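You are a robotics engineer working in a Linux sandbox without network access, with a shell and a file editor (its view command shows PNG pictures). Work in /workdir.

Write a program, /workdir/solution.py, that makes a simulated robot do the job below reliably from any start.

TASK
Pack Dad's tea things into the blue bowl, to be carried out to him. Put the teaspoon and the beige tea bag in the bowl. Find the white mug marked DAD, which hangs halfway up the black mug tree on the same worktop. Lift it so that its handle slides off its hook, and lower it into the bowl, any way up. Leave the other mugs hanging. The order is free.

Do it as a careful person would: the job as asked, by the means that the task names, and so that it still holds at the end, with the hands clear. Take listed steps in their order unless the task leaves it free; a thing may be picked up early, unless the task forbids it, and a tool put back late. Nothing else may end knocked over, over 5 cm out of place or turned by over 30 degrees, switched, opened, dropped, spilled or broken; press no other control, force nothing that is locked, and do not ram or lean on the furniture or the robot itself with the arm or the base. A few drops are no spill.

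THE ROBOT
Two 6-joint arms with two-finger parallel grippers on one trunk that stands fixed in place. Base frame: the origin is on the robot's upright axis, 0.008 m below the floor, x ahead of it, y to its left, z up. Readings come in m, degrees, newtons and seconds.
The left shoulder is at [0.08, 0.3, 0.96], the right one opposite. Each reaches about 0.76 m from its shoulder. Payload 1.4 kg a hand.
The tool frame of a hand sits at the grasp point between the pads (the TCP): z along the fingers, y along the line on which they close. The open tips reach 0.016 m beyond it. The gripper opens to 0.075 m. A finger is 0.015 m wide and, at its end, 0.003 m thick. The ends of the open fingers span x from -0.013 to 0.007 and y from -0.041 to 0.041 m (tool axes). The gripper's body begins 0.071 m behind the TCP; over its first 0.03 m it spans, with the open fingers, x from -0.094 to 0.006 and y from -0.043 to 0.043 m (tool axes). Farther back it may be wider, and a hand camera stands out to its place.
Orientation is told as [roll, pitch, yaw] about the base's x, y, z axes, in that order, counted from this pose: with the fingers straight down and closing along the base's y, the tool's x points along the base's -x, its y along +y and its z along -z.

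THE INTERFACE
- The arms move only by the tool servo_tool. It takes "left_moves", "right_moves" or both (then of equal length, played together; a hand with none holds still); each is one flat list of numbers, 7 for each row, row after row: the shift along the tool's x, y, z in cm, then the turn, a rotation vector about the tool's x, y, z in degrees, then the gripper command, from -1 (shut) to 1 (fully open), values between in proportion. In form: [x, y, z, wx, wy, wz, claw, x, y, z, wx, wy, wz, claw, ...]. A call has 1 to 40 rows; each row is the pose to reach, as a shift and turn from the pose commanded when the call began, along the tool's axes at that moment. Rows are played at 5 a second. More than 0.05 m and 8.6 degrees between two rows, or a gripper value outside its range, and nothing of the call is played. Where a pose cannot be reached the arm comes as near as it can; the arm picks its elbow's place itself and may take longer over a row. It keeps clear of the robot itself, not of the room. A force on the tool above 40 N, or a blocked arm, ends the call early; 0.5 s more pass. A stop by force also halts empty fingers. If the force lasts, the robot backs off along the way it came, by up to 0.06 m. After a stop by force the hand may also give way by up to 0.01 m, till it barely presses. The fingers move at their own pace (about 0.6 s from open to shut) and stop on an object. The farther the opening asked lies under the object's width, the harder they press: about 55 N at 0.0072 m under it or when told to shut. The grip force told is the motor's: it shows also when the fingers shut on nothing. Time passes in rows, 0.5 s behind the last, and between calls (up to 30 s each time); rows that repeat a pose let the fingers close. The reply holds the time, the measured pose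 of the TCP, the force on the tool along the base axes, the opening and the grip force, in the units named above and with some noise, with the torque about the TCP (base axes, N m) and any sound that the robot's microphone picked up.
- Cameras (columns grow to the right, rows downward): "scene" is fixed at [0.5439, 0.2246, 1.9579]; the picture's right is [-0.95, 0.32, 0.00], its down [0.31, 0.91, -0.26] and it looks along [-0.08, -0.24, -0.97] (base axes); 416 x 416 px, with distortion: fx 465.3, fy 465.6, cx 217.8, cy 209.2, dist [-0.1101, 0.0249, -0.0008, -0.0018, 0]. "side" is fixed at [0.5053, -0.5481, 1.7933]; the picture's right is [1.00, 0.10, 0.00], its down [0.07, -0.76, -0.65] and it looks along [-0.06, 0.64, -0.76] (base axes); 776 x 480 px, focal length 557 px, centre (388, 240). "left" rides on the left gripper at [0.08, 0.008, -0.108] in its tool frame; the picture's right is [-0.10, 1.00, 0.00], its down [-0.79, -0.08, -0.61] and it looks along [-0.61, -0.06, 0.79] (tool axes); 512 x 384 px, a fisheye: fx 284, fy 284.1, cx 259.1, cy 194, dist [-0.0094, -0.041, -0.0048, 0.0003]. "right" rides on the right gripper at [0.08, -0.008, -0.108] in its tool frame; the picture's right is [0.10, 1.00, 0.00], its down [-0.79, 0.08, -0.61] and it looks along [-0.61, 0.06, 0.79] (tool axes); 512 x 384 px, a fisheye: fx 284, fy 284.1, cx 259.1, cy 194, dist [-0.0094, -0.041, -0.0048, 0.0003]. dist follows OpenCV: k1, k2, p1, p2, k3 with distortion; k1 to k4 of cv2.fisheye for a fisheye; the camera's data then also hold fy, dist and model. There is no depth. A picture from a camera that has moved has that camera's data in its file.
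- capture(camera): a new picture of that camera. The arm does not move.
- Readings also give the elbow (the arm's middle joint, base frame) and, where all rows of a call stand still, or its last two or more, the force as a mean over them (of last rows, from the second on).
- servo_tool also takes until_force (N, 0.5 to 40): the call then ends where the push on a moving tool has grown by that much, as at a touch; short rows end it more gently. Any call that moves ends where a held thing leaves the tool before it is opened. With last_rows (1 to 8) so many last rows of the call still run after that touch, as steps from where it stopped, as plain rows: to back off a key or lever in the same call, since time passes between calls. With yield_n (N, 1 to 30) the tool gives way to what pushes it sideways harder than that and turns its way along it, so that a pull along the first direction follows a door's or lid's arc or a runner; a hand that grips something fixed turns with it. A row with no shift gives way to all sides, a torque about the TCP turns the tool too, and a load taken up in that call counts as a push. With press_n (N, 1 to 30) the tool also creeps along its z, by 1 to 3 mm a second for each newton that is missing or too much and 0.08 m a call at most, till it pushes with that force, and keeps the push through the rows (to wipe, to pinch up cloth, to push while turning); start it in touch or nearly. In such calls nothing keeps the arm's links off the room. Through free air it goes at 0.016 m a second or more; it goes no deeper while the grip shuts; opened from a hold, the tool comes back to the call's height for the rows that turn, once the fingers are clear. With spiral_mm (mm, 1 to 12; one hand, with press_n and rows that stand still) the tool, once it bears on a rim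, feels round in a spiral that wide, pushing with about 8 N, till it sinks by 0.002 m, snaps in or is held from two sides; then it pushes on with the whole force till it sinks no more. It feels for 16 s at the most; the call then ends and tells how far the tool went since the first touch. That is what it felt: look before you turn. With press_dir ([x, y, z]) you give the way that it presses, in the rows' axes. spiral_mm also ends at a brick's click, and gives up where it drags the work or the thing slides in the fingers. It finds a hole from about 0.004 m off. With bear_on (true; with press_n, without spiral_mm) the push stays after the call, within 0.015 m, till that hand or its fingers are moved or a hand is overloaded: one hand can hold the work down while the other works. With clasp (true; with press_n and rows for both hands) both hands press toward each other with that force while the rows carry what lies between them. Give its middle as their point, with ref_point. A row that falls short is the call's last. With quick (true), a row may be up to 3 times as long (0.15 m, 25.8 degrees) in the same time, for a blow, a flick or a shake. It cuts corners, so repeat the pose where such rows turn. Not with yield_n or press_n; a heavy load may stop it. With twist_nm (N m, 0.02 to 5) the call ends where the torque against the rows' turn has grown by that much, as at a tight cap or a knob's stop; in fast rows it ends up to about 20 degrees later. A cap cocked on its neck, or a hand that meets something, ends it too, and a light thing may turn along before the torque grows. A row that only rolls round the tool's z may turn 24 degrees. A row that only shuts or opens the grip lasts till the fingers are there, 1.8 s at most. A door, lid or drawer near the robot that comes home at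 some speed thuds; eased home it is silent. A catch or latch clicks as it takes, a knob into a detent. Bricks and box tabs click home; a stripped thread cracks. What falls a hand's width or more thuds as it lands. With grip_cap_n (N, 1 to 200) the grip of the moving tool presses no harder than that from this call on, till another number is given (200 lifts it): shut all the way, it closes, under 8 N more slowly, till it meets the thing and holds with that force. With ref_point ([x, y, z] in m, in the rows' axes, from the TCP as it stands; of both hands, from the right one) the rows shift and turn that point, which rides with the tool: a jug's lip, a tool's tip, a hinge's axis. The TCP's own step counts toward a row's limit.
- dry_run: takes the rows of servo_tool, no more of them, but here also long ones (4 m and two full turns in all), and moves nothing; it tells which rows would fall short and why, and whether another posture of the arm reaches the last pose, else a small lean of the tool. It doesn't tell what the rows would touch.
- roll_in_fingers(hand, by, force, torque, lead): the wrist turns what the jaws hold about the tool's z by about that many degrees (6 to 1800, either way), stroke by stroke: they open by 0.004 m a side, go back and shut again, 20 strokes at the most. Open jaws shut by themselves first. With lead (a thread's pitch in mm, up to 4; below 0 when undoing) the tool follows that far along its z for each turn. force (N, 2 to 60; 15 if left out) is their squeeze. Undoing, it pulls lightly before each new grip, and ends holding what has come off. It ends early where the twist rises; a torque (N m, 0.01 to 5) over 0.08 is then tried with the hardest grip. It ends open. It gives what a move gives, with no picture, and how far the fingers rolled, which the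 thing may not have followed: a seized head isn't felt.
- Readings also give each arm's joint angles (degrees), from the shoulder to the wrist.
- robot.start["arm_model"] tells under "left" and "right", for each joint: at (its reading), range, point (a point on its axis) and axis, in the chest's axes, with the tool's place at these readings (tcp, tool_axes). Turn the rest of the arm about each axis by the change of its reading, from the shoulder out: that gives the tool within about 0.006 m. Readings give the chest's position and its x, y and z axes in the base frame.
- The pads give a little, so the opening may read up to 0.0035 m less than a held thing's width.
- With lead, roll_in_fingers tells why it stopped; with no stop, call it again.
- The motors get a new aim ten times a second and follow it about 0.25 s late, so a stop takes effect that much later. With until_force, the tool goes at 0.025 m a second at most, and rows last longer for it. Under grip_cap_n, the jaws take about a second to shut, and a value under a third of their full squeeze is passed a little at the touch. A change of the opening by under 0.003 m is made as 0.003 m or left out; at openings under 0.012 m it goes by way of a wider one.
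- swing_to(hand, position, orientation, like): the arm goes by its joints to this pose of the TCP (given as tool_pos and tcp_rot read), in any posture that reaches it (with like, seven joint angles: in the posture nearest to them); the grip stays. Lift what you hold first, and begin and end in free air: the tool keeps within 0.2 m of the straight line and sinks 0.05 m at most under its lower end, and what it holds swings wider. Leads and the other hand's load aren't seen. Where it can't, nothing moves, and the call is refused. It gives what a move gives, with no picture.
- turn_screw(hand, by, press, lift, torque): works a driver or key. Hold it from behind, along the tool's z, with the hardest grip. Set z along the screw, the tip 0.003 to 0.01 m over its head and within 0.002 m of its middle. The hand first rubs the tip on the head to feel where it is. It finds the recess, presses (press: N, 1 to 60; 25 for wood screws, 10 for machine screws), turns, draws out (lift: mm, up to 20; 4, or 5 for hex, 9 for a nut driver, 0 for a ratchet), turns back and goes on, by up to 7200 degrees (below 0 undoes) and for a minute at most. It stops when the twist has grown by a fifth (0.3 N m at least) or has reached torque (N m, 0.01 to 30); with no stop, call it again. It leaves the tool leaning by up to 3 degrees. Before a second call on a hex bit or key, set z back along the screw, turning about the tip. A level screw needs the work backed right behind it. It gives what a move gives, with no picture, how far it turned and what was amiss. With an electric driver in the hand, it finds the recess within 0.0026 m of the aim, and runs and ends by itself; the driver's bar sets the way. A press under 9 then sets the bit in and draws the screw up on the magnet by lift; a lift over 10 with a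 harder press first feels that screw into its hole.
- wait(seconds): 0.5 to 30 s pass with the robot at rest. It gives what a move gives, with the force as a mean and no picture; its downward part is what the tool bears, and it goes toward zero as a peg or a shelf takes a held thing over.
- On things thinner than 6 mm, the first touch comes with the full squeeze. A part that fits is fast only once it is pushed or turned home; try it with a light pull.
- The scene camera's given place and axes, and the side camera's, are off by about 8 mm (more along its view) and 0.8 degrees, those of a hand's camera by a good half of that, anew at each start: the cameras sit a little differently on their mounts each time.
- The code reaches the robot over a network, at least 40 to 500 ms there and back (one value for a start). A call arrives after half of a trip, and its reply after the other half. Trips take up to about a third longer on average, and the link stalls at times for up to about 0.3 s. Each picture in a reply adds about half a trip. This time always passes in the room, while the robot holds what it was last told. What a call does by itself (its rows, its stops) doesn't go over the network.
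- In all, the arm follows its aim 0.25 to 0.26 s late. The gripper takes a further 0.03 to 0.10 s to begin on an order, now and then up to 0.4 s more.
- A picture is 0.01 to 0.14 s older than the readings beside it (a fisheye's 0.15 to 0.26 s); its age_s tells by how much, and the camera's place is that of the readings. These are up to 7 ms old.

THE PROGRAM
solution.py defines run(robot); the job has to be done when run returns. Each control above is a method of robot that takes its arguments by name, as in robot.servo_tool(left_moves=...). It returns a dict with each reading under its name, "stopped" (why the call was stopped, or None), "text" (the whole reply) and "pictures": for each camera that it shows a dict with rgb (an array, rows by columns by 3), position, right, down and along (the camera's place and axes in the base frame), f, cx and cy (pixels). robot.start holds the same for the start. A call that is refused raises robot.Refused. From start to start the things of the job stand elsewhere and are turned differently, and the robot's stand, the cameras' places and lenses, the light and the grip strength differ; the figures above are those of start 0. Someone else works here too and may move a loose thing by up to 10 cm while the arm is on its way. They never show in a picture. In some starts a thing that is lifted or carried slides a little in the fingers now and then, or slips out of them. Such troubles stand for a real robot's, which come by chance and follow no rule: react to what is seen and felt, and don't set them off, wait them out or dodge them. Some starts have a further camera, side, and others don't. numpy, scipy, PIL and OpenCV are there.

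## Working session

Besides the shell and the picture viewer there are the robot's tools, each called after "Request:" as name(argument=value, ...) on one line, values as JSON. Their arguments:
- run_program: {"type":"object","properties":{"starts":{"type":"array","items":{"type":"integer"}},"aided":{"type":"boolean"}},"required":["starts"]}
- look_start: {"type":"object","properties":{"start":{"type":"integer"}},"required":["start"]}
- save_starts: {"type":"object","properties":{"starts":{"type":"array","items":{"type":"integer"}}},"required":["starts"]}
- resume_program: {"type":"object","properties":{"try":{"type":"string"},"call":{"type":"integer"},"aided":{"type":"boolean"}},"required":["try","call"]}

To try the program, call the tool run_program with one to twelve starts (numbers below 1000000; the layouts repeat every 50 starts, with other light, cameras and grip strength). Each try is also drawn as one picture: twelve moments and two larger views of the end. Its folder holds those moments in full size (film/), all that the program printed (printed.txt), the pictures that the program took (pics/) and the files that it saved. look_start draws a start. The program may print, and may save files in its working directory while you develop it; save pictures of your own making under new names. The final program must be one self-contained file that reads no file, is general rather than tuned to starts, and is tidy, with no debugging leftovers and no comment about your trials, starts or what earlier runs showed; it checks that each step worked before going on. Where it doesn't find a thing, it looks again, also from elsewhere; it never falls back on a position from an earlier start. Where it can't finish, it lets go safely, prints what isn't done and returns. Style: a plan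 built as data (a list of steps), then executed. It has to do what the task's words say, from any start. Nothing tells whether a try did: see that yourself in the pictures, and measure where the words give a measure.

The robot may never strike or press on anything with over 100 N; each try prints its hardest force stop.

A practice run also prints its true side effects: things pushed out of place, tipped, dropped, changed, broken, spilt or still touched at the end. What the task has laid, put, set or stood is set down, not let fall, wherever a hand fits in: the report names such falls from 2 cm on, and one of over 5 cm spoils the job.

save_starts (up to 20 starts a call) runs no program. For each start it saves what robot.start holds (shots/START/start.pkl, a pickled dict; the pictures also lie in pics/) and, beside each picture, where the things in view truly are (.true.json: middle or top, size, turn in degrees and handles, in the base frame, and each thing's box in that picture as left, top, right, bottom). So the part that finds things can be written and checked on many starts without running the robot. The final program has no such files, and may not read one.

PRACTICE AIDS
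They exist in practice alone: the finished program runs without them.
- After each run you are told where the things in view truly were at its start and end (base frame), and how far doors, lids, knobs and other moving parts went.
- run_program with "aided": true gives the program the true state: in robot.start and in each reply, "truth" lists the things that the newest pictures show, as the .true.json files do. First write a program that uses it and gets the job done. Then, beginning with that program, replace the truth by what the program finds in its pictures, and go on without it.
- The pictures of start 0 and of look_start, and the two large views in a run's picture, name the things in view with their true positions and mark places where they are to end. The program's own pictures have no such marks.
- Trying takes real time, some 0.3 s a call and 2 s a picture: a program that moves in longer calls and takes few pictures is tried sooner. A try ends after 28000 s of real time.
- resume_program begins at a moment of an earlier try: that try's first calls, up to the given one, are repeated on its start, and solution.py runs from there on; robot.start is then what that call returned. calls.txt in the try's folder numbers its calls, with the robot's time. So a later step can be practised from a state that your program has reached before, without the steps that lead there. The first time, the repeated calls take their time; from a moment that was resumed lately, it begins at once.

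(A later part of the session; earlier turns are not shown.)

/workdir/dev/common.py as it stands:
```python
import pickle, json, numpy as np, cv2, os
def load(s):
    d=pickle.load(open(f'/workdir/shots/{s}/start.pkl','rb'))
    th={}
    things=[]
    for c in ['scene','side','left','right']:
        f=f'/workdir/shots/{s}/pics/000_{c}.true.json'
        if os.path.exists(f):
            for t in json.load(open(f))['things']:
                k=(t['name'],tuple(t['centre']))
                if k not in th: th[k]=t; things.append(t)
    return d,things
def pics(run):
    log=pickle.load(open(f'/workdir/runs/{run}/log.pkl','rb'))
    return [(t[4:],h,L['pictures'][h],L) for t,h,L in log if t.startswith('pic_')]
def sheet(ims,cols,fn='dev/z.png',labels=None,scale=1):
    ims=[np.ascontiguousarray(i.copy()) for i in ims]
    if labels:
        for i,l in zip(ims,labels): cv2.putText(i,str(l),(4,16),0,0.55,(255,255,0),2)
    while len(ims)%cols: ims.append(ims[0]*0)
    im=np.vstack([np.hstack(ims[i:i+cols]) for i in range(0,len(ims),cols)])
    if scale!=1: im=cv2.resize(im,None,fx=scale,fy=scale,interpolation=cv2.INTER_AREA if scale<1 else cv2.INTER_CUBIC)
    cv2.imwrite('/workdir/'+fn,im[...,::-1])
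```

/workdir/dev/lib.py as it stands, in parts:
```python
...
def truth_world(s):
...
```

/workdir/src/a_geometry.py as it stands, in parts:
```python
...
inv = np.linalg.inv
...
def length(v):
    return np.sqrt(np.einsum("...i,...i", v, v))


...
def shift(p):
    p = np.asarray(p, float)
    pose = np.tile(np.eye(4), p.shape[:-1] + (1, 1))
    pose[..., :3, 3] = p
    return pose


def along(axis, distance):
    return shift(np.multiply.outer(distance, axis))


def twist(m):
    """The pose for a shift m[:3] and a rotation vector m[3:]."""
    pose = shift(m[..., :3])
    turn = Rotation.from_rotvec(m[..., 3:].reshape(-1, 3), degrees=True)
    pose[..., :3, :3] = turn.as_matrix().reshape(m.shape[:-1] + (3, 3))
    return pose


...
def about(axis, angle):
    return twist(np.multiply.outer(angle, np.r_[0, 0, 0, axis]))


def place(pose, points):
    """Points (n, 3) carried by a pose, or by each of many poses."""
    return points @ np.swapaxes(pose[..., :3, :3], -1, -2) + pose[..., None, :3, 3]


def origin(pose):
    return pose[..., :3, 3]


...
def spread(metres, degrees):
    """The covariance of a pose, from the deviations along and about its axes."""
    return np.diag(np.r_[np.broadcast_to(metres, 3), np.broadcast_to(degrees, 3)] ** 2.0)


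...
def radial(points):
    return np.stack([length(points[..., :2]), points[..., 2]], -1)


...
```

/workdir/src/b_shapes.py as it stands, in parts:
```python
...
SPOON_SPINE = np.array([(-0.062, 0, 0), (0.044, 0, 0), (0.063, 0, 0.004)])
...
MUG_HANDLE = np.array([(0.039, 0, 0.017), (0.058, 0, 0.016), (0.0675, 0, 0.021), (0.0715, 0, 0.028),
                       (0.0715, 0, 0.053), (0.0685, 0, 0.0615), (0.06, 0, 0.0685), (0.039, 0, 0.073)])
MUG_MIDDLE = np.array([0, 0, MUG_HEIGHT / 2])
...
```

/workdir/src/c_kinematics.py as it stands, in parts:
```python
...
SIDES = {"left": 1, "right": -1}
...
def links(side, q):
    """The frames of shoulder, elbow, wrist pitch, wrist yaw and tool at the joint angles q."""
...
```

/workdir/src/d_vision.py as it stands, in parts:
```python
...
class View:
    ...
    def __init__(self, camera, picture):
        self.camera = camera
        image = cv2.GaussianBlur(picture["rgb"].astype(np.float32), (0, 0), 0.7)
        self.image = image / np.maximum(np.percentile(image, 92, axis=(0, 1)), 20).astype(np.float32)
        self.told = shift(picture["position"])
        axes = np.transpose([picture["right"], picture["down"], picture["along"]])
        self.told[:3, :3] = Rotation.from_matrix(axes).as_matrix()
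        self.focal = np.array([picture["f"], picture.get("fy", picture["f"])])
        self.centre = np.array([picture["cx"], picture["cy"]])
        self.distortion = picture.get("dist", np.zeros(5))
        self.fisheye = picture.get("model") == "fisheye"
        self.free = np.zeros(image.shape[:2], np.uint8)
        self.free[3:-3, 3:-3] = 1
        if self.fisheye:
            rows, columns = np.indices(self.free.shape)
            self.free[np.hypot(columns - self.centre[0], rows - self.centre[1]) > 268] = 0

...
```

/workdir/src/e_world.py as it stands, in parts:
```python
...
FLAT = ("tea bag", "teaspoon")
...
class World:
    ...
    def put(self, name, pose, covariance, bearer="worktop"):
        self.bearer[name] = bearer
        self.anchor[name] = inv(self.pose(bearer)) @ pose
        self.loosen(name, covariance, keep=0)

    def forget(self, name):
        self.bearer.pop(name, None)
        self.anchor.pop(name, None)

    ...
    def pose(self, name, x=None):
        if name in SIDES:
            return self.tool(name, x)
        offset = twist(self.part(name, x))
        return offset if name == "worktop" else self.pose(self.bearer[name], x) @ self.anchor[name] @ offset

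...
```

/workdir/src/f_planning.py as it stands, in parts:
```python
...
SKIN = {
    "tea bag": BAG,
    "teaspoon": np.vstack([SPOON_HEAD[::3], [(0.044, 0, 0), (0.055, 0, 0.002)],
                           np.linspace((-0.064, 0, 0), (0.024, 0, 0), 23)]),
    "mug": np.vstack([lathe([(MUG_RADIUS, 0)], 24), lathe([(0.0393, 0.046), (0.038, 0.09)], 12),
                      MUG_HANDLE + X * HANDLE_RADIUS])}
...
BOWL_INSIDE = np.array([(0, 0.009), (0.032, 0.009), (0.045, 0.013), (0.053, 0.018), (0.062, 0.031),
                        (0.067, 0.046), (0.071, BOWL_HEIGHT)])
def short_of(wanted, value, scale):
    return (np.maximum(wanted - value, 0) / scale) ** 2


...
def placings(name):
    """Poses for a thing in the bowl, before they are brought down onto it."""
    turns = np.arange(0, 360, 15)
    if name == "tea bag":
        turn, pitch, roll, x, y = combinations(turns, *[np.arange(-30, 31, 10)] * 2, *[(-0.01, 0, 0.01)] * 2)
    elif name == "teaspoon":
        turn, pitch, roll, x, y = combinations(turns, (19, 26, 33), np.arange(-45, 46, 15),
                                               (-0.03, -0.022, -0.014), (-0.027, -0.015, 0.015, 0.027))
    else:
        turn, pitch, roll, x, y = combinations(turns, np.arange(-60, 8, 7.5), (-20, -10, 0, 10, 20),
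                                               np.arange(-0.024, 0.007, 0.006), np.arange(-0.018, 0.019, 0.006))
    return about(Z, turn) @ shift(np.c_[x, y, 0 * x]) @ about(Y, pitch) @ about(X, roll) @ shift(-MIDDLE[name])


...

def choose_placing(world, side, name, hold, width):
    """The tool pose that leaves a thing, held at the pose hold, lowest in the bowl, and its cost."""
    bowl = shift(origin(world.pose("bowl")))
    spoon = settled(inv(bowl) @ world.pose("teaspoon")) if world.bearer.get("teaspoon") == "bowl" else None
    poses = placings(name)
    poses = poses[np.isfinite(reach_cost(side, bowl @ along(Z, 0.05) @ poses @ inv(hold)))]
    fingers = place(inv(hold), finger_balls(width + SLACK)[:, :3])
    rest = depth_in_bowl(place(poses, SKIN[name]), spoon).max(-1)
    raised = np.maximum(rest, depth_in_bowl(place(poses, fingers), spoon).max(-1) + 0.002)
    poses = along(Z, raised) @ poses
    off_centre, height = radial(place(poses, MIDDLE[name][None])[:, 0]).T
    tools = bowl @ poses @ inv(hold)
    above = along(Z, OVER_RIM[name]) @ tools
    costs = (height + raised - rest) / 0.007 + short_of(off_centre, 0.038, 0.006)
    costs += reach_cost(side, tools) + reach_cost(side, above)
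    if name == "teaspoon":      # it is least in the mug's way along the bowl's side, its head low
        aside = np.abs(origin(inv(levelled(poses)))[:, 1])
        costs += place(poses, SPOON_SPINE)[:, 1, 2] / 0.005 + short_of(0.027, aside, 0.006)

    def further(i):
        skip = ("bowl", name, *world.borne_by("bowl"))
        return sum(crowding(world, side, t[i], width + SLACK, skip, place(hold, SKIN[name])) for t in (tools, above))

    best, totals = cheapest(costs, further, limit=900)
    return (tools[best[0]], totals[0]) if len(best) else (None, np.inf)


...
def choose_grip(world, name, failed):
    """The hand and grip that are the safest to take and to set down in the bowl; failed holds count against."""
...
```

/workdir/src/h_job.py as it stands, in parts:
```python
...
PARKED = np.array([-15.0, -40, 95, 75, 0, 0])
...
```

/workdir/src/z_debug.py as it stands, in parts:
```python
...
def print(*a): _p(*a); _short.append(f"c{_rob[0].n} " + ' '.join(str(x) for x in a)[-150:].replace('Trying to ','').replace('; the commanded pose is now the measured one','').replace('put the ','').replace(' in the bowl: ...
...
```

View /workdir/dev/z.jpg

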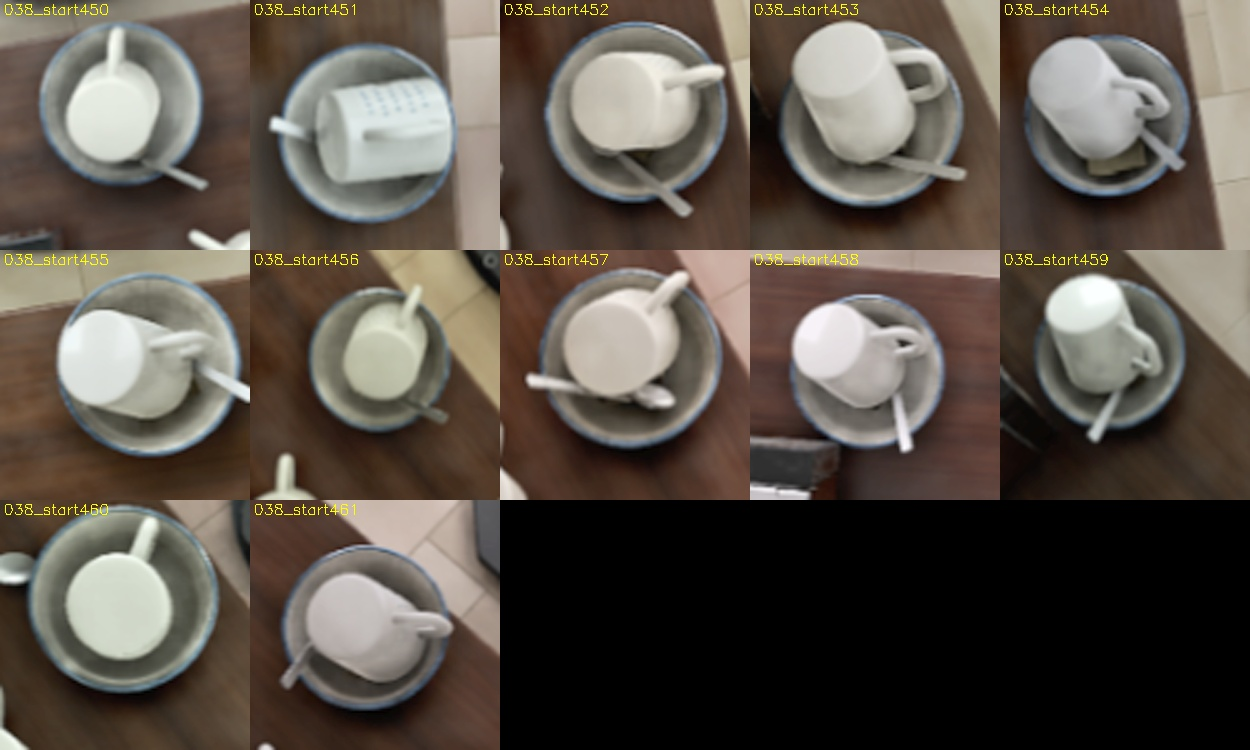

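View /workdir/runs/038_start460/film.png

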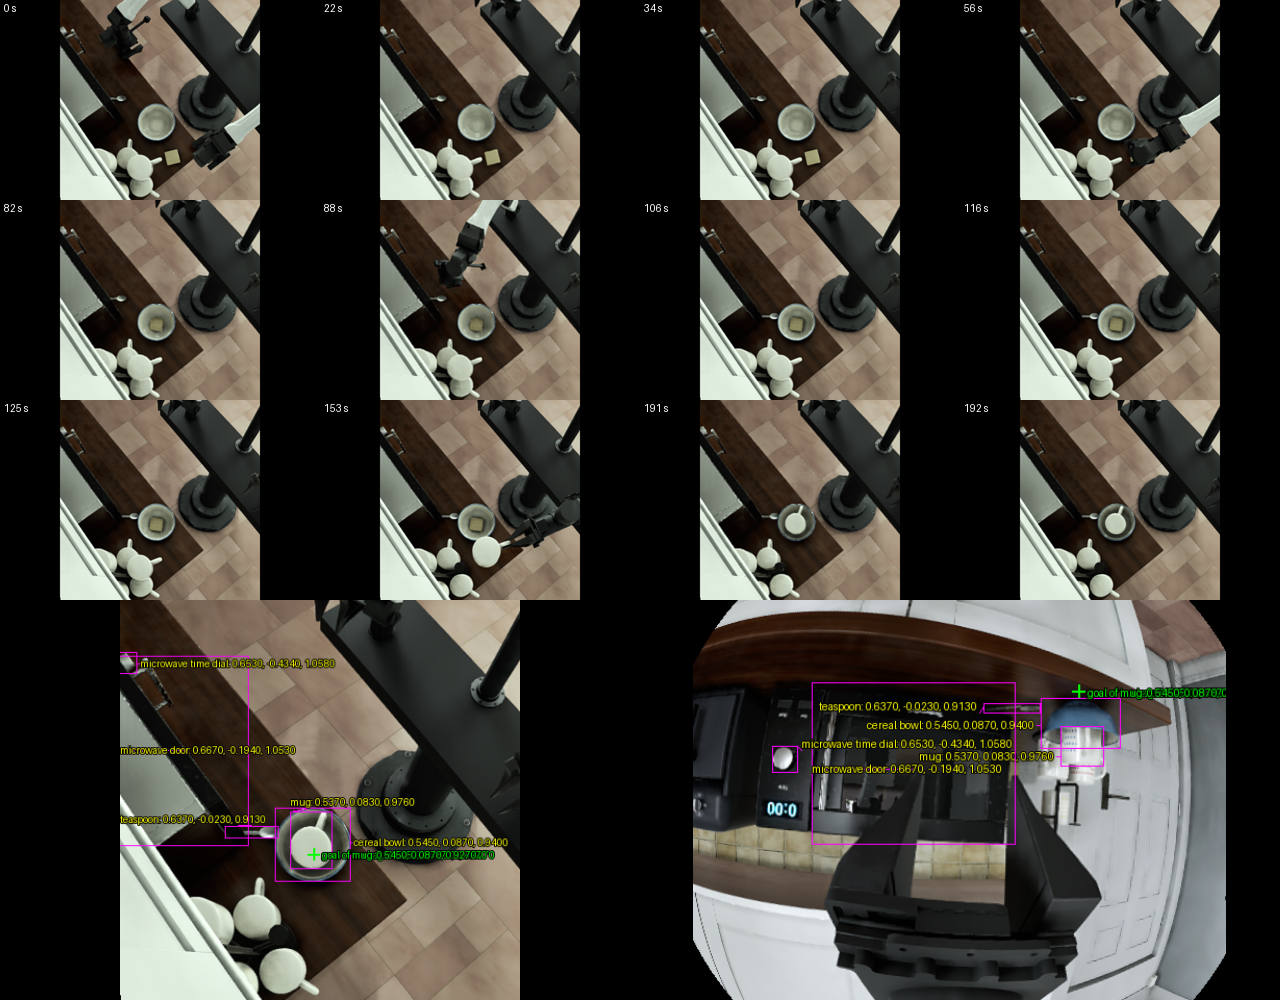

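```bash
cd /workdir && cat dev/pp.py; cat dev/lib.py; cat src/z_debug.py; ls runs/038_start450/pics | grep png | tr '\n' ' '; tail -42 runs/038_start450/calls.txt | cut -c1-150
```

```text
# pp.py RUN n n n RUN n.. : raw pictures of a try -> dev/z.jpg
import cv2,glob,sys,numpy as np
ims=[]
for a in sys.argv[1:]:
    if 'start' in a: run=a; continue
    f=glob.glob(f'/workdir/runs/{run}/pics/{int(a):03d}_*.png')[0]
    im=cv2.resize(cv2.imread(f),(512,384),interpolation=cv2.INTER_CUBIC); im=(255*(im/255.)**.7).astype('uint8'); cv2.putText(im,run[-3:]+' '+f.split('/')[-1],(4,378),0,.6,(0,255,255),2); ims.append(im)
k=min(len(ims),3 if len(ims)!=4 else 2)
while len(ims)%k: ims.append(ims[0]*0)
cv2.imwrite('/workdir/dev/z.jpg',np.vstack([np.hstack(ims[i:i+k]) for i in range(0,len(ims),k)]))
import sys,glob,time,pickle,os
sys.path.insert(0,'/workdir/dev')
from common import *
exec(''.join(open(f).read() for f in sorted(glob.glob('/workdir/src/[a-y]_*.py'))))
np.set_printoptions(precision=4,suppress=True,linewidth=200)
def overlay(w,view,names=None,z=2):
    im=(np.clip(view.image,0,1.1)**.7/1.07*255).astype('uint8'); im=cv2.resize(im,None,fx=z,fy=z,interpolation=cv2.INTER_CUBIC)
    for n in names or list(w.anchor):
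        pose=inv(w.eye(view))@w.pose(n); o,s=w.outliner(view,n)(pose)
        for q in view.pixels(place(pose,o[s,0])): cv2.circle(im,tuple(int(round(z*c+(z-1)/2)) for c in q),1,(255,0,0),-1)
    return im
def get(T,n): return next((t for t in T if t['name']==n),None)
def yaw(P): return np.degrees(np.arctan2(P[1,0],P[0,0]))
def truth_world(s):
    st,T=load(s); w=World(st); v=w.view('scene',st['pictures']['scene']); anyw=lambda P:np.ones(P.shape[:-2],bool)
    w.search(v,'bowl',[np.eye(4)],np.array([.55,0]),.4,anyw); b=origin(w.pose('bowl'))
    def al(P):
        c=np.einsum('...ji,...j->...i',P[...,:3,:3],b-origin(P)); return (c[...,0]>.03)&(c[...,0]<.25)&(c[...,1]<-.03)&(c[...,1]>-.45)
    w.search(v,'room',about(Z,np.arange(-60,61,3.)),b+[-.05,.15,0],.3,al)
    tb=get(T,'cereal bowl'); z=tb['foot_top_z'][0]; R=shift(np.r_[(tb['centre']-b)[:2],z-b[2]])@w.pose('room'); w.x[:]=0; w.x[w.slot['worktop'][2]]=z-NOMINAL_WORKTOP; tiny=spread(1e-3,.1)
    w.put('room',R,tiny)
    for n,k in(('bowl','cereal bowl'),('tea bag',)*2,('teaspoon',)*2):
        t=get(T,k); w.put(n,shift([*t['centre'][:2],z])@about(Z,t['yaw']*(n!='bowl')),tiny)
    m=[t for t in T if t['name']=='mug' and abs(t['centre'][2]-z-.191)<.01 and abs(t['yaw'])>100][0]
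    M=shift(m['centre'])@about(Z,m['yaw'])@shift((-.0185,0,-.046)); w.put('mug',M,tiny); w.put('tree',M@inv(HOOKS[0]),tiny); w.hooks.pop(0)
    return w
def desc(side,T):
    z=T[:3,2]; return f"{side[0].upper()} tilt {np.degrees(np.arccos(-z[2])):3.0f} lean {np.degrees(np.arcsin(T[2,1])):3.0f} q {joints_for(side,T).round().astype(int).tolist()}"
def revive(run,call):
    st,log=pickle.load(open(f'/workdir/runs/{run}/log.pkl','rb')); s=pickle.load(open(f'/workdir/runs/{run}/states.pkl','rb'))[call]
    w=World(st); w.x[:]=0; w.cov*=0.01; w.mount=s['mount']; w.width=dict(s['width']); w.x[w.slot['worktop'][2]]=s['poses']['bowl'][2,3]-NOMINAL_WORKTOP
    for h in SIDES: w.reading[h]=s['poses'][h]
    for n in ('room','bowl','tree','mug','tea bag','teaspoon'):
        if n in s['bearer']: w.put(n,s['poses'][n],spread(.001,.5),s['bearer'][n])
    if 'mug' in s['bearer']: w.hooks.pop(0)
    k,kw,L=log[call-1]; c=kw['camera']; v=View(c,L['pictures'][c])
    if c in SIDES: v.cover_hand(inv(w.mount[c]),w.width[c])
    else: v.told=s['eye']
    return w,v,L


# ---- debugging wrapper
import pickle, traceback, time
np.set_printoptions(precision=3, suppress=True, linewidth=200)
_run = run; _SKIP = ()
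class _Rec:
    def __init__(s, r): s.r = r; s.start = r.start; s.Refused = r.Refused; s.log = []; s.truth = None; s.n = 0
    def __getattr__(s, k):
        def f(**kw):
            L = getattr(s.r, k)(**kw); s.log.append((k, kw, L)); s.n += 1
            if k == 'capture': s.truth = L.get('truth')
            if L.get('stopped'): _p('   STOP', L['stopped'])
            if 'sound' in L['text'] or 'heard' in L['text']: print([l for l in L['text'].split('\n') if 'sound' in l or 'heard' in l])
            return L
        return f
_ims = []
def _overlay(w, view):
    im = np.ascontiguousarray((np.clip(view.image, 0, 1.1) ** .7 / 1.07 * 255).astype('uint8'))
    for n in w.anchor:
        pose = inv(w.eye(view)) @ w.pose(n); o, s = w.outliner(view, n)(pose)
        for q in view.pixels(place(pose, o[s, 0]))[::2]: cv2.circle(im, tuple(int(round(c)) for c in q), 1, (255, 0, 0), -1)
    return cv2.resize(im, (512, 384))
def _wrap(cls, name, after=None, before=None):
    f = getattr(cls, name)
    def g(self, *a, **k):
        if before: before(self, *a, **k)
        r = f(self, *a, **k)
        if after: after(self, r, *a, **k)
        return r
    g.__name__ = name; setattr(cls, name, g)
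_tr = []
_om = View.match
def _m(self, *a, **k):
    r = _om(self, *a, **k); self.lastm = r; return r
View.match = _m
_wrap(World, 'track', lambda w, r, v, n: v.lastm.share > .2 and _tr.append(f"{n.replace('tea','').strip()}{ {True:'+',False:'X',None:'.'}[r]}{v.lastm.support:.2f}/{v.lastm.share:.1f}"))
_out = []; _short = []
def _p(*a): _out.append(' '.join(str(x) for x in a))
_print = print
def print(*a): _p(*a); _short.append(f"c{_rob[0].n} " + ' '.join(str(x) for x in a)[-150:].replace('Trying to ','').replace('; the commanded pose is now the measured one','').replace('put the ','').replace(' in the bowl:',':'))
_rob = []
def _st(j, r, v, wanted):
    w = j.world; s = ''; e0 = 0
    for n, k in (('bowl', 'cereal bowl'), ('tea bag',) * 2, ('teaspoon',) * 2, ('mug',) * 2):
        T = [t for t in getattr(j.robot, 'truth', None) or [] if t['name'] == k]
        if T and n in w.anchor:
            p = place(w.pose(n), np.array({'bowl': (0, 0, .0305), 'mug': (.0185, 0, .046)}.get(n, (0, 0, .0035))))[0]
            e = min((p - t['centre'] for t in T), key=length); s += f" {n[-4:]}{(e*1000).round().astype(int).tolist()}".replace(', ', ',')
    _p(f"  pic{len(_ims)} c{j.robot.n} {v.camera}", *_tr, '|', s, f'dad {j.likeness[:2].round(2)}' if len(w.hooks) == 5 else ''); _tr.clear()
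    im = _overlay(w, v); cv2.putText(im, f'{len(_ims)} c{j.robot.n}', (4, 378), 0, .6, (255, 255, 0), 2); _ims.append(im)
    _states[j.robot.n] = dict(eye=w.eye(v), poses={n: w.pose(n) for n in [*w.anchor, *SIDES]}, bearer=dict(w.bearer), width=dict(w.width), mount=dict(w.mount))
_states = {}
_wrap(Job, 'study', _st)
def _snd(a, r, aims, *k):
    L = a.robot.log[-1][2]; h = a.side
    _p(f"     c{a.robot.n} {h[0]} n{len(aims)} at {origin(a.tool())-Z*a.world.height()} miss {((origin(aims[-1])-origin(a.tool()))*1000).round().astype(int)} {apart(aims[-1],a.tool())[1]:.1f} b {a.bias[1:4].round(1)} F {np.round(L[h+'_wrist_force']).astype(int)} w {L[h+'_width']} g {L[h+'_gripper_force']:.0f}")
_wrap(Arm, 'follow', _snd)
_wrap(Arm, 'jaws', lambda a, r, *k: _snd(a, r, [a.tool()]))
_wrap(Arm, 'lower', lambda a, r, *k, **kw: _info.append(f'gap{r*1000:.0f}'))
_info = []
def _bh2(j, r): _info.append(f"chg{np.mean(np.abs(j.inside - j.contents).max(1) > 0.1):.2f}")
_wrap(Job, 'bowl_has_more', _bh2)
_FAULT = {}
_tv = Arm.travel
def _travel(a, goal, stop_short=0.0):
    load = a.world.borne_by(a.side)
    if load and load[0] in _FAULT:
        _tv(a, goal, _FAULT.pop(load[0])); a.jaws(min(.075, a.world.width[a.side] + .03)); a.opening = 0; raise Setback('FAULT')
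    _tv(a, goal, stop_short)
Arm.travel = _travel
def _act(f):
    def g(j, n):
        if n in _SKIP: return
        _p('>', f.__name__, n); r = f(j, n)
        if f.__name__ == 'take': _info.append(f"{n[-3:]}:{j.arm.side[0]} t{np.degrees(np.arccos(-j.grip.at[2,2])):.0f} l{np.degrees(np.arcsin(j.grip.at[2,1])):.0f} s{apart(j.gripped, j.grip.at @ j.grip.hold)[1]:.0f} w{j.world.width[j.arm.side]*1000:.0f}")
        if f.__name__ == 'read_mugs': _info.append(f"dad{j.likeness[:2].round(2)}")
        return r
    return g
PLAN = [s._replace(actions=[(k, _act(f)) for k, f in s.actions]) for s in PLAN]
def run(robot):
    rec = _Rec(robot); _rob[:] = [rec]
    try: _run(rec)
    except Exception: _p(traceback.format_exc()); _short.append(traceback.format_exc()[-700:])
    finally:
        pickle.dump((robot.start, rec.log), open('log.pkl', 'wb')); pickle.dump(_states, open('states.pkl', 'wb')); open('detail.txt', 'w').write('\n'.join(_out) + '\n')
        ims = _ims + [np.zeros((384, 512, 3), 'uint8')] * (-len(_ims) % 12)
        for k in range(0, len(ims), 12): cv2.imwrite(f'ov{k//12}.jpg', np.vstack([np.hstack(ims[i:i + 4]) for i in range(k, k + 12, 4)])[..., ::-1])
        _print('\n'.join(_short + [' '.join(_info)]))
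000_left.png 000_right.png 000_scene.png 000_side.png 001_scene.png 004_left.png 007_right.png 010_left.png 015_right.png 018_scene.png 019_scene.png 022_left.png 024_left.png 027_left.png 040_scene.png 042_left.png 050_left.png 057_scene.png 058_scene.png 059_scene.png 062_right.png 064_right.png 067_right.png 081_right.png 082_scene.png 086_right.png 087_scene.png 090_right.png 097_scene.png 098_scene.png 099_scene.png 101_left.png 104_left.png 106_left.png 113_left.png 115_left.png 118_left.png 119_scene.png 121_left.png 126_left.png 144_scene.png 145_scene.png 146_scene.png 78 162.4 s capture
79 167.7 s servo_tool
80 168.1 s capture
81 171.5 s servo_tool
82 171.9 s capture
83 174.7 s servo_tool
84 175.1 s capture
85 178.3 s servo_tool
86 180.4 s servo_tool
87 181.9 s servo_tool
88 184.5 s servo_tool
89 186.2 s servo_tool
90 186.5 s capture
91 190.4 s servo_tool
92 190.7 s capture
93 194.3 s servo_tool
94 194.7 s capture
95 195.5 s capture
96 201.8 s servo_tool
97 202.2 s capture
98 204.3 s servo_tool
99 205.6 s servo_tool
100 208.2 s servo_tool
101 208.6 s capture
102 210.5 s servo_tool
103 211.8 s servo_tool
104 213.1 s servo_tool
105 214.4 s servo_tool
106 215.7 s servo_tool
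107 217.0 s servo_tool
108 218.3 s servo_tool
109 219.6 s servo_tool
110 220.8 s servo_tool
111 222.1 s servo_tool
112 223.4 s servo_tool
113 225.9 s servo_tool
114 228.0 s servo_tool
115 230.9 s servo_tool
116 235.1 s servo_tool
117 235.5 s capture
118 236.2 s capture
119 236.9 s capture
```

```bash
cd /workdir && cat > dev/bc.py <<'E'
# bc.py RUN x y z n n n : crops about a point in scene/side pictures, whole hand pictures
import sys,glob,json,cv2,numpy as np
run=sys.argv[1]; p=np.array(list(map(float,sys.argv[2:5]))); ims=[]
for a in sys.argv[5:]:
    f=glob.glob(f'/workdir/runs/{run}/pics/{int(a):03d}_*.png')[0]; j=json.load(open(f[:-3]+'json')); im=cv2.imread(f)
    if 'scene' in f or 'side' in f:
        d=p-j['position']; u=j['cx']+j['f']*(d@j['right'])/(d@j['along']); v=j['cy']+j['f']*(d@j['down'])/(d@j['along'])
        im=cv2.getRectSubPix(im,(120,90),(float(u),float(v)))
    im=cv2.resize(im,(512,384),interpolation=cv2.INTER_CUBIC); im=(255*(im/255.)**.7).astype('uint8'); cv2.putText(im,run[-3:]+' '+f.split('/')[-1],(4,378),0,.6,(0,255,255),2); ims.append(im)
k=min(len(ims),3 if len(ims)!=4 else 2)
while len(ims)%k: ims.append(ims[0]*0)
cv2.imwrite('/workdir/dev/z.jpg',np.vstack([np.hstack(ims[i:i+k]) for i in range(0,len(ims),k)]))
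E
python3 dev/bc.py 038_start450 0.52 0.035 0.96 90 97 119 121 126 146
```

```text
(no output)
```

View /workdir/dev/z.jpg

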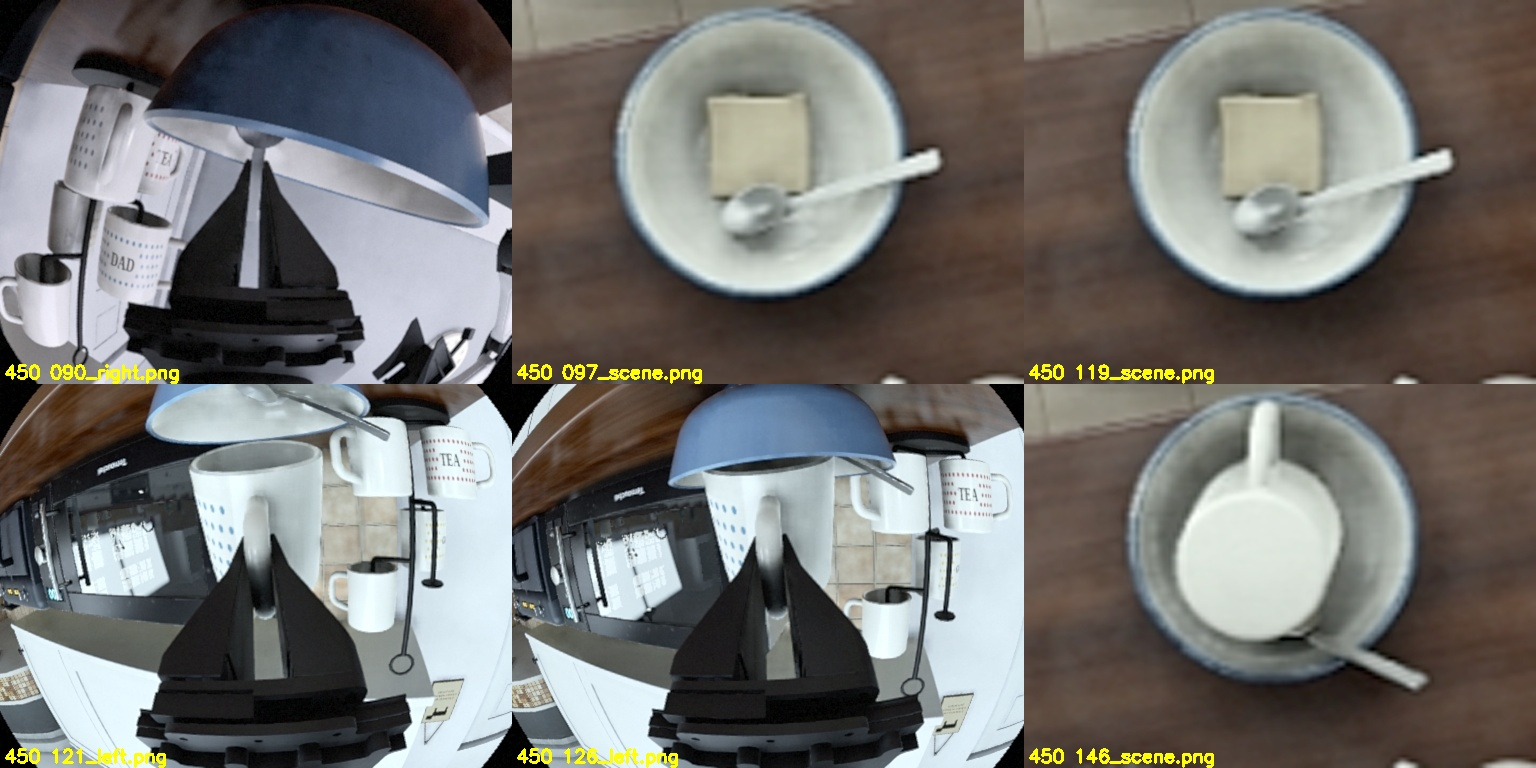

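```bash
cd /workdir && ls runs/038_start450 runs/037_start428 | grep -v "png\|json"; ls dev; cat runs/038_start450/printed.txt | head; python3 -c "import mujoco" ; python3 -c "import pybullet"
```

```text
runs/037_start428:
calls.txt
detail.txt
film
log.pkl
ov0.jpg
ov1.jpg
ov2.jpg
ov3.jpg
ov4.jpg
pics
printed.txt
solution.py
states.pkl

runs/038_start450:
calls.txt
film
pics
printed.txt
solution.py
bag.py
base.py
bc.py
c1.py
c10.py
c11.py
c2.py
c3.py
c4.py
c5.py
c6.py
c7.py
c8.py
c9.py
common.py
droop.py
e1.py
e2.py
e3.py
e4.py
e5.py
e6.py
ends.py
ex1.py
ex2.py
ex3.py
fa.py
fb.py
fb2.py
fin.py
final_032.py
final_034.py
final_038.py
fr.pkl
fr.py
fr2.py
fs.py
g1.py
hinge.py
hs.py
k1.py
k2.py
k3.py
k4.py
lg.py
lib.py
lift.py
mc.py
mc2.py
mugs.py
mugs2.py
mugs3.py
ov.py
p1.py
par
pp.py
rep.pkl
scene0.png
scene1.png
sg.py
side0.png
sub.py
t1.py
t2.py
t3.py
t4.py
t5.py
t6.out
t6.py
t7.py
t8.py
t_418.py
t_dad.py
t_dad2.py
t_fr.py
t_fr2.py
t_fr3.py
t_rep.py
t_rep2.py
u1.py
u10.py
u11.py
u12.py
u14.py
u15.py
u16.py
u17.py
u18.py
u2.py
u3.py
u4.py
u5.py
u6.py
u7.py
u8.py
u9.py
vis0.py
z.jpg
z.png
z1.jpg
z2.pngTraceback (most recent call last):
  File "<string>", line 1, in <module>
    import pybullet
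ModuleNotFoundError: No module named 'pybullet'
```

```bash
cd /workdir && cat > dev/phys.py <<'E'
# own rough contact model (from my measured shapes) to compare ways of setting the mug down
from lib import *
import mujoco
def q_(R): x,y,z,w=Rotation.from_matrix(R[:3,:3]).as_quat(); return f"{w} {x} {y} {z}"
def box(P,h,extra=''): return f'<geom type="box" pos="{P[0,3]} {P[1,3]} {P[2,3]}" quat="{q_(P)}" size="{h[0]} {h[1]} {h[2]}" {extra}/>'
def model(mu):
    g=['<geom type="plane" size="1 1 .1"/>','<geom type="cylinder" size="0.036 0.0045" pos="0 0 0.0045"/>']; n=20
    for a,b in zip(BOWL_INSIDE[1:-1],BOWL_INSIDE[2:]):
        m=(a+b)/2; d=b-a
        for k in range(n): g.append(box(about(Z,360*k/n)@shift((m[0],0,m[1]))@about(Y,-np.degrees(np.arctan2(d[1],d[0])))@along(Z,-.002),(length(d)/2+.0003,b[0]*np.tan(np.pi/n),.002)))
    mug=[box(about(Z,360*k/16)@shift((.0372,0,.045))@about(Y,-1.5),(.0022,.0079,.045),'mass=".014"') for k in range(16)]+['<geom type="cylinder" size="0.036 0.003" pos="0 0 0.089" mass=".055"/>']
    mug+=[f'<geom type="capsule" size=".005" fromto="{a[0]} 0 {a[2]} {b[0]} 0 {b[2]}" mass=".003"/>' for a,b in zip(MUG_HANDLE[:-1],MUG_HANDLE[1:])]
    sp=[box(shift((-.02,0,.00125)),(.045,.0045,.00125),'mass=".011"'),'<geom type="ellipsoid" size=".021 .013 .0035" pos=".044 0 .0035" mass=".007"/>']
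    return mujoco.MjModel.from_xml_string(f'''<mujoco><option timestep=".001" cone="elliptic" impratio="5"/><default><geom friction="{mu} .003 .0001" solref=".004 1" solimp=".98 .995 .001"/></default><worldbody>{"".join(g)}
    <body pos=".3 0 .01"><freejoint/>{box(shift((0,0,.0033)),(.026,.026,.003),'mass=".004"')}</body><body pos=".3 .3 .001"><freejoint/>{"".join(sp)}</body><body pos="0 .3 .001"><freejoint/>{"".join(mug)}</body></worldbody></mujoco>''')
def drop(m,d,i,P,t):
    for h in np.arange(.04,-.03,-.001):
        Q=along(Z,h)@P; d.qpos[7*i:7*i+7]=[*origin(Q),*map(float,q_(Q).split())]; mujoco.mj_forward(m,d)
        if any(i+1 in (m.geom_bodyid[c.geom1],m.geom_bodyid[c.geom2]) for c in d.contact): break
    d.qvel[:]=0; mujoco.mj_step(m,d,int(t*1000))
def pose_(d,i): P=shift(d.xpos[i+1]); P[:3,:3]=d.xmat[i+1].reshape(3,3); return P
def holds():
    f='/workdir/dev/holds.pkl'
    if not os.path.exists(f):
        H={}
        for s in range(50):
            w=truth_world(s); H[s]={}
            for side in SIDES: w.reading[side]=links(side,PARKED*(SIDES[side],1,1,1,1,1))[-1]
            for n in SKIN:
                side,g=choose_grip(w,n,[]); H[s][n]=(side,g.hold,g.width); w.forget(n)
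        pickle.dump(H,open(f,'wb'))
    return pickle.load(open(f,'rb'))
def trial(cp,starts,reps=3):
    H=holds(); out=[]
    for s in starts:
        w=truth_world(s); B=shift(origin(w.pose('bowl')))
        for side in SIDES: w.reading[side]=links(side,PARKED*(SIDES[side],1,1,1,1,1))[-1]
        plan={n:inv(B)@cp(w,H[s][n][0],n,*H[s][n][1:])[0]@H[s][n][1] for n in FLAT}; w.forget('tea bag')
        for r in range(reps):
            rng=np.random.default_rng(s*10+r); m=model((.25,.4,.6)[r%3]); d=mujoco.MjData(m); nz=lambda a,b:twist(rng.normal(size=6)*[a,a,a,b,b,b])
            for i,n in enumerate(FLAT): drop(m,d,i,plan[n]@nz(.004,4),.8)
            S=pose_(d,1); w.put('teaspoon',B@S@nz(.003,3),spread(.001,1),'bowl'); side,hold,wd=H[s]['mug']
            P=inv(B)@cp(w,side,'mug',hold,wd)[0]@hold; drop(m,d,2,P@nz(.004,3),1.5); M=pose_(d,2)
            out.append([s,length(S[:2,3]),*radial(origin(pose_(d,1))),*radial(place(M,MUG_MIDDLE)[0]),np.degrees(np.arccos(M[2,2])),length(pose_(d,0)[:2,3])])
    return np.array(out)
def report(tag,o):
    p=lambda v:np.percentile(v*1000,(50,90,97,100)).round().astype(int)
    print(tag,'spoon r before',p(o[:,1]),'after',p(o[:,2]),'>55:',(o[:,2]>.055).sum(),'| mug r',p(o[:,4]),'z',p(o[:,5]),'on side',(o[:,6]>55).sum(),'of',len(o),flush=True)
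E
cat > dev/phys1.py <<'E'
from phys import *
import lib,inspect
src=open('/workdir/src/f_planning.py').read()
def variant(aside,cover,ys):
    s=src.replace("short_of(0.027, aside, 0.006)",f"((aside-{aside})/0.006)**2").replace("(-0.027, -0.015, 0.015, 0.027)",ys)
    s=s.replace("\n    def further(i):\n        skip",f"""
    if name == "mug" and spoon is not None:
        costs += short_of(length((origin(poses) - place(spoon, SPOON_SPINE)[1])[:, :2]), {cover}, 0.005)
    def further(i):\n        skip""")
    ns=dict(vars(lib)); exec(s,ns); return ns['choose_placing']
for a in sys.argv[1:]:
    aside,cover=map(float,a.split(',')); t=time.time()
    report(a,trial(variant(aside,cover,"(-0.027,-0.015,0,0.015,0.027)"),range(50)))
E
cd dev && time python3 -c "import phys; phys.holds()"
```

```text
real	1m51.240s
user	1m50.945s
sys	0m0.636s
```

```bash
cd /workdir/dev && export OMP_NUM_THREADS=1 OPENBLAS_NUM_THREADS=1; (timeout 570 python3 phys1.py 0.027,1 0.015,0.018 > p1.out 2>&1 &) ; time timeout 570 python3 phys1.py 0.027,0.018 0,0.018 ; sleep 5; cat p1.out
```

```text
0.027,0.018 spoon r before [35 42 46 50] after [35 43 46 59] >55: 1 | mug r [23 30 32 33] z [71 76 77 91] on side 10 of 150
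0,0.018 spoon r before [20 29 36 40] after [25 34 37 59] >55: 1 | mug r [24 29 32 34] z [71 74 77 79] on side 4 of 150
0.027,1 spoon r before [35 42 46 50] after [37 45 48 53] >55: 0 | mug r [16 25 31 33] z [71 75 76 77] on side 15 of 150
0.015,0.018 spoon r before [27 37 40 42] after [29 38 40 59] >55: 1 | mug r [24 29 32 34] z [71 76 77 78] on side 5 of 150
real	2m6.294s
user	2m2.125s
sys	0m2.198s
```

```bash
cd /workdir/dev && export OMP_NUM_THREADS=1 OPENBLAS_NUM_THREADS=1; sed -i 's/,flush=True)$/,o[o[:,2]>.055].round(3).tolist(),flush=True)/' phys.py; (timeout 570 python3 phys1.py 0,1 0.015,0.026 0.015,1 > p1.out 2>&1 &) ; time timeout 570 python3 phys1.py 0,0.026 0.027,0.026 0,0.032; sleep 8; cat p1.out
```

```text
0,0.026 spoon r before [20 29 36 40] after [26 32 35 40] >55: 0 | mug r [23 28 30 34] z [71 74 78 79] on side 3 of 150 []
0.027,0.026 spoon r before [35 42 46 50] after [35 44 46 50] >55: 0 | mug r [21 29 31 33] z [70 75 77 78] on side 2 of 150 []
0,0.032 spoon r before [20 29 36 40] after [26 33 36 40] >55: 0 | mug r [23 28 30 34] z [71 75 78 82] on side 12 of 150 []
0,1 spoon r before [20 29 36 40] after [26 39 47 57] >55: 1 | mug r [16 27 29 34] z [70 74 78 79] on side 83 of 150 [[28.0, 0.036, 0.057, 0.052, 0.012, 0.059, 92.747, 0.012]]
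0.015,0.026 spoon r before [27 37 40 42] after [29 38 40 41] >55: 0 | mug r [23 29 31 33] z [71 75 76 78] on side 6 of 150 []
0.015,1 spoon r before [27 37 40 42] after [30 40 43 54] >55: 0 | mug r [19 28 30 33] z [71 75 76 77] on side 56 of 150 []
real	3m9.183s
user	3m3.835s
sys	0m3.268s
```

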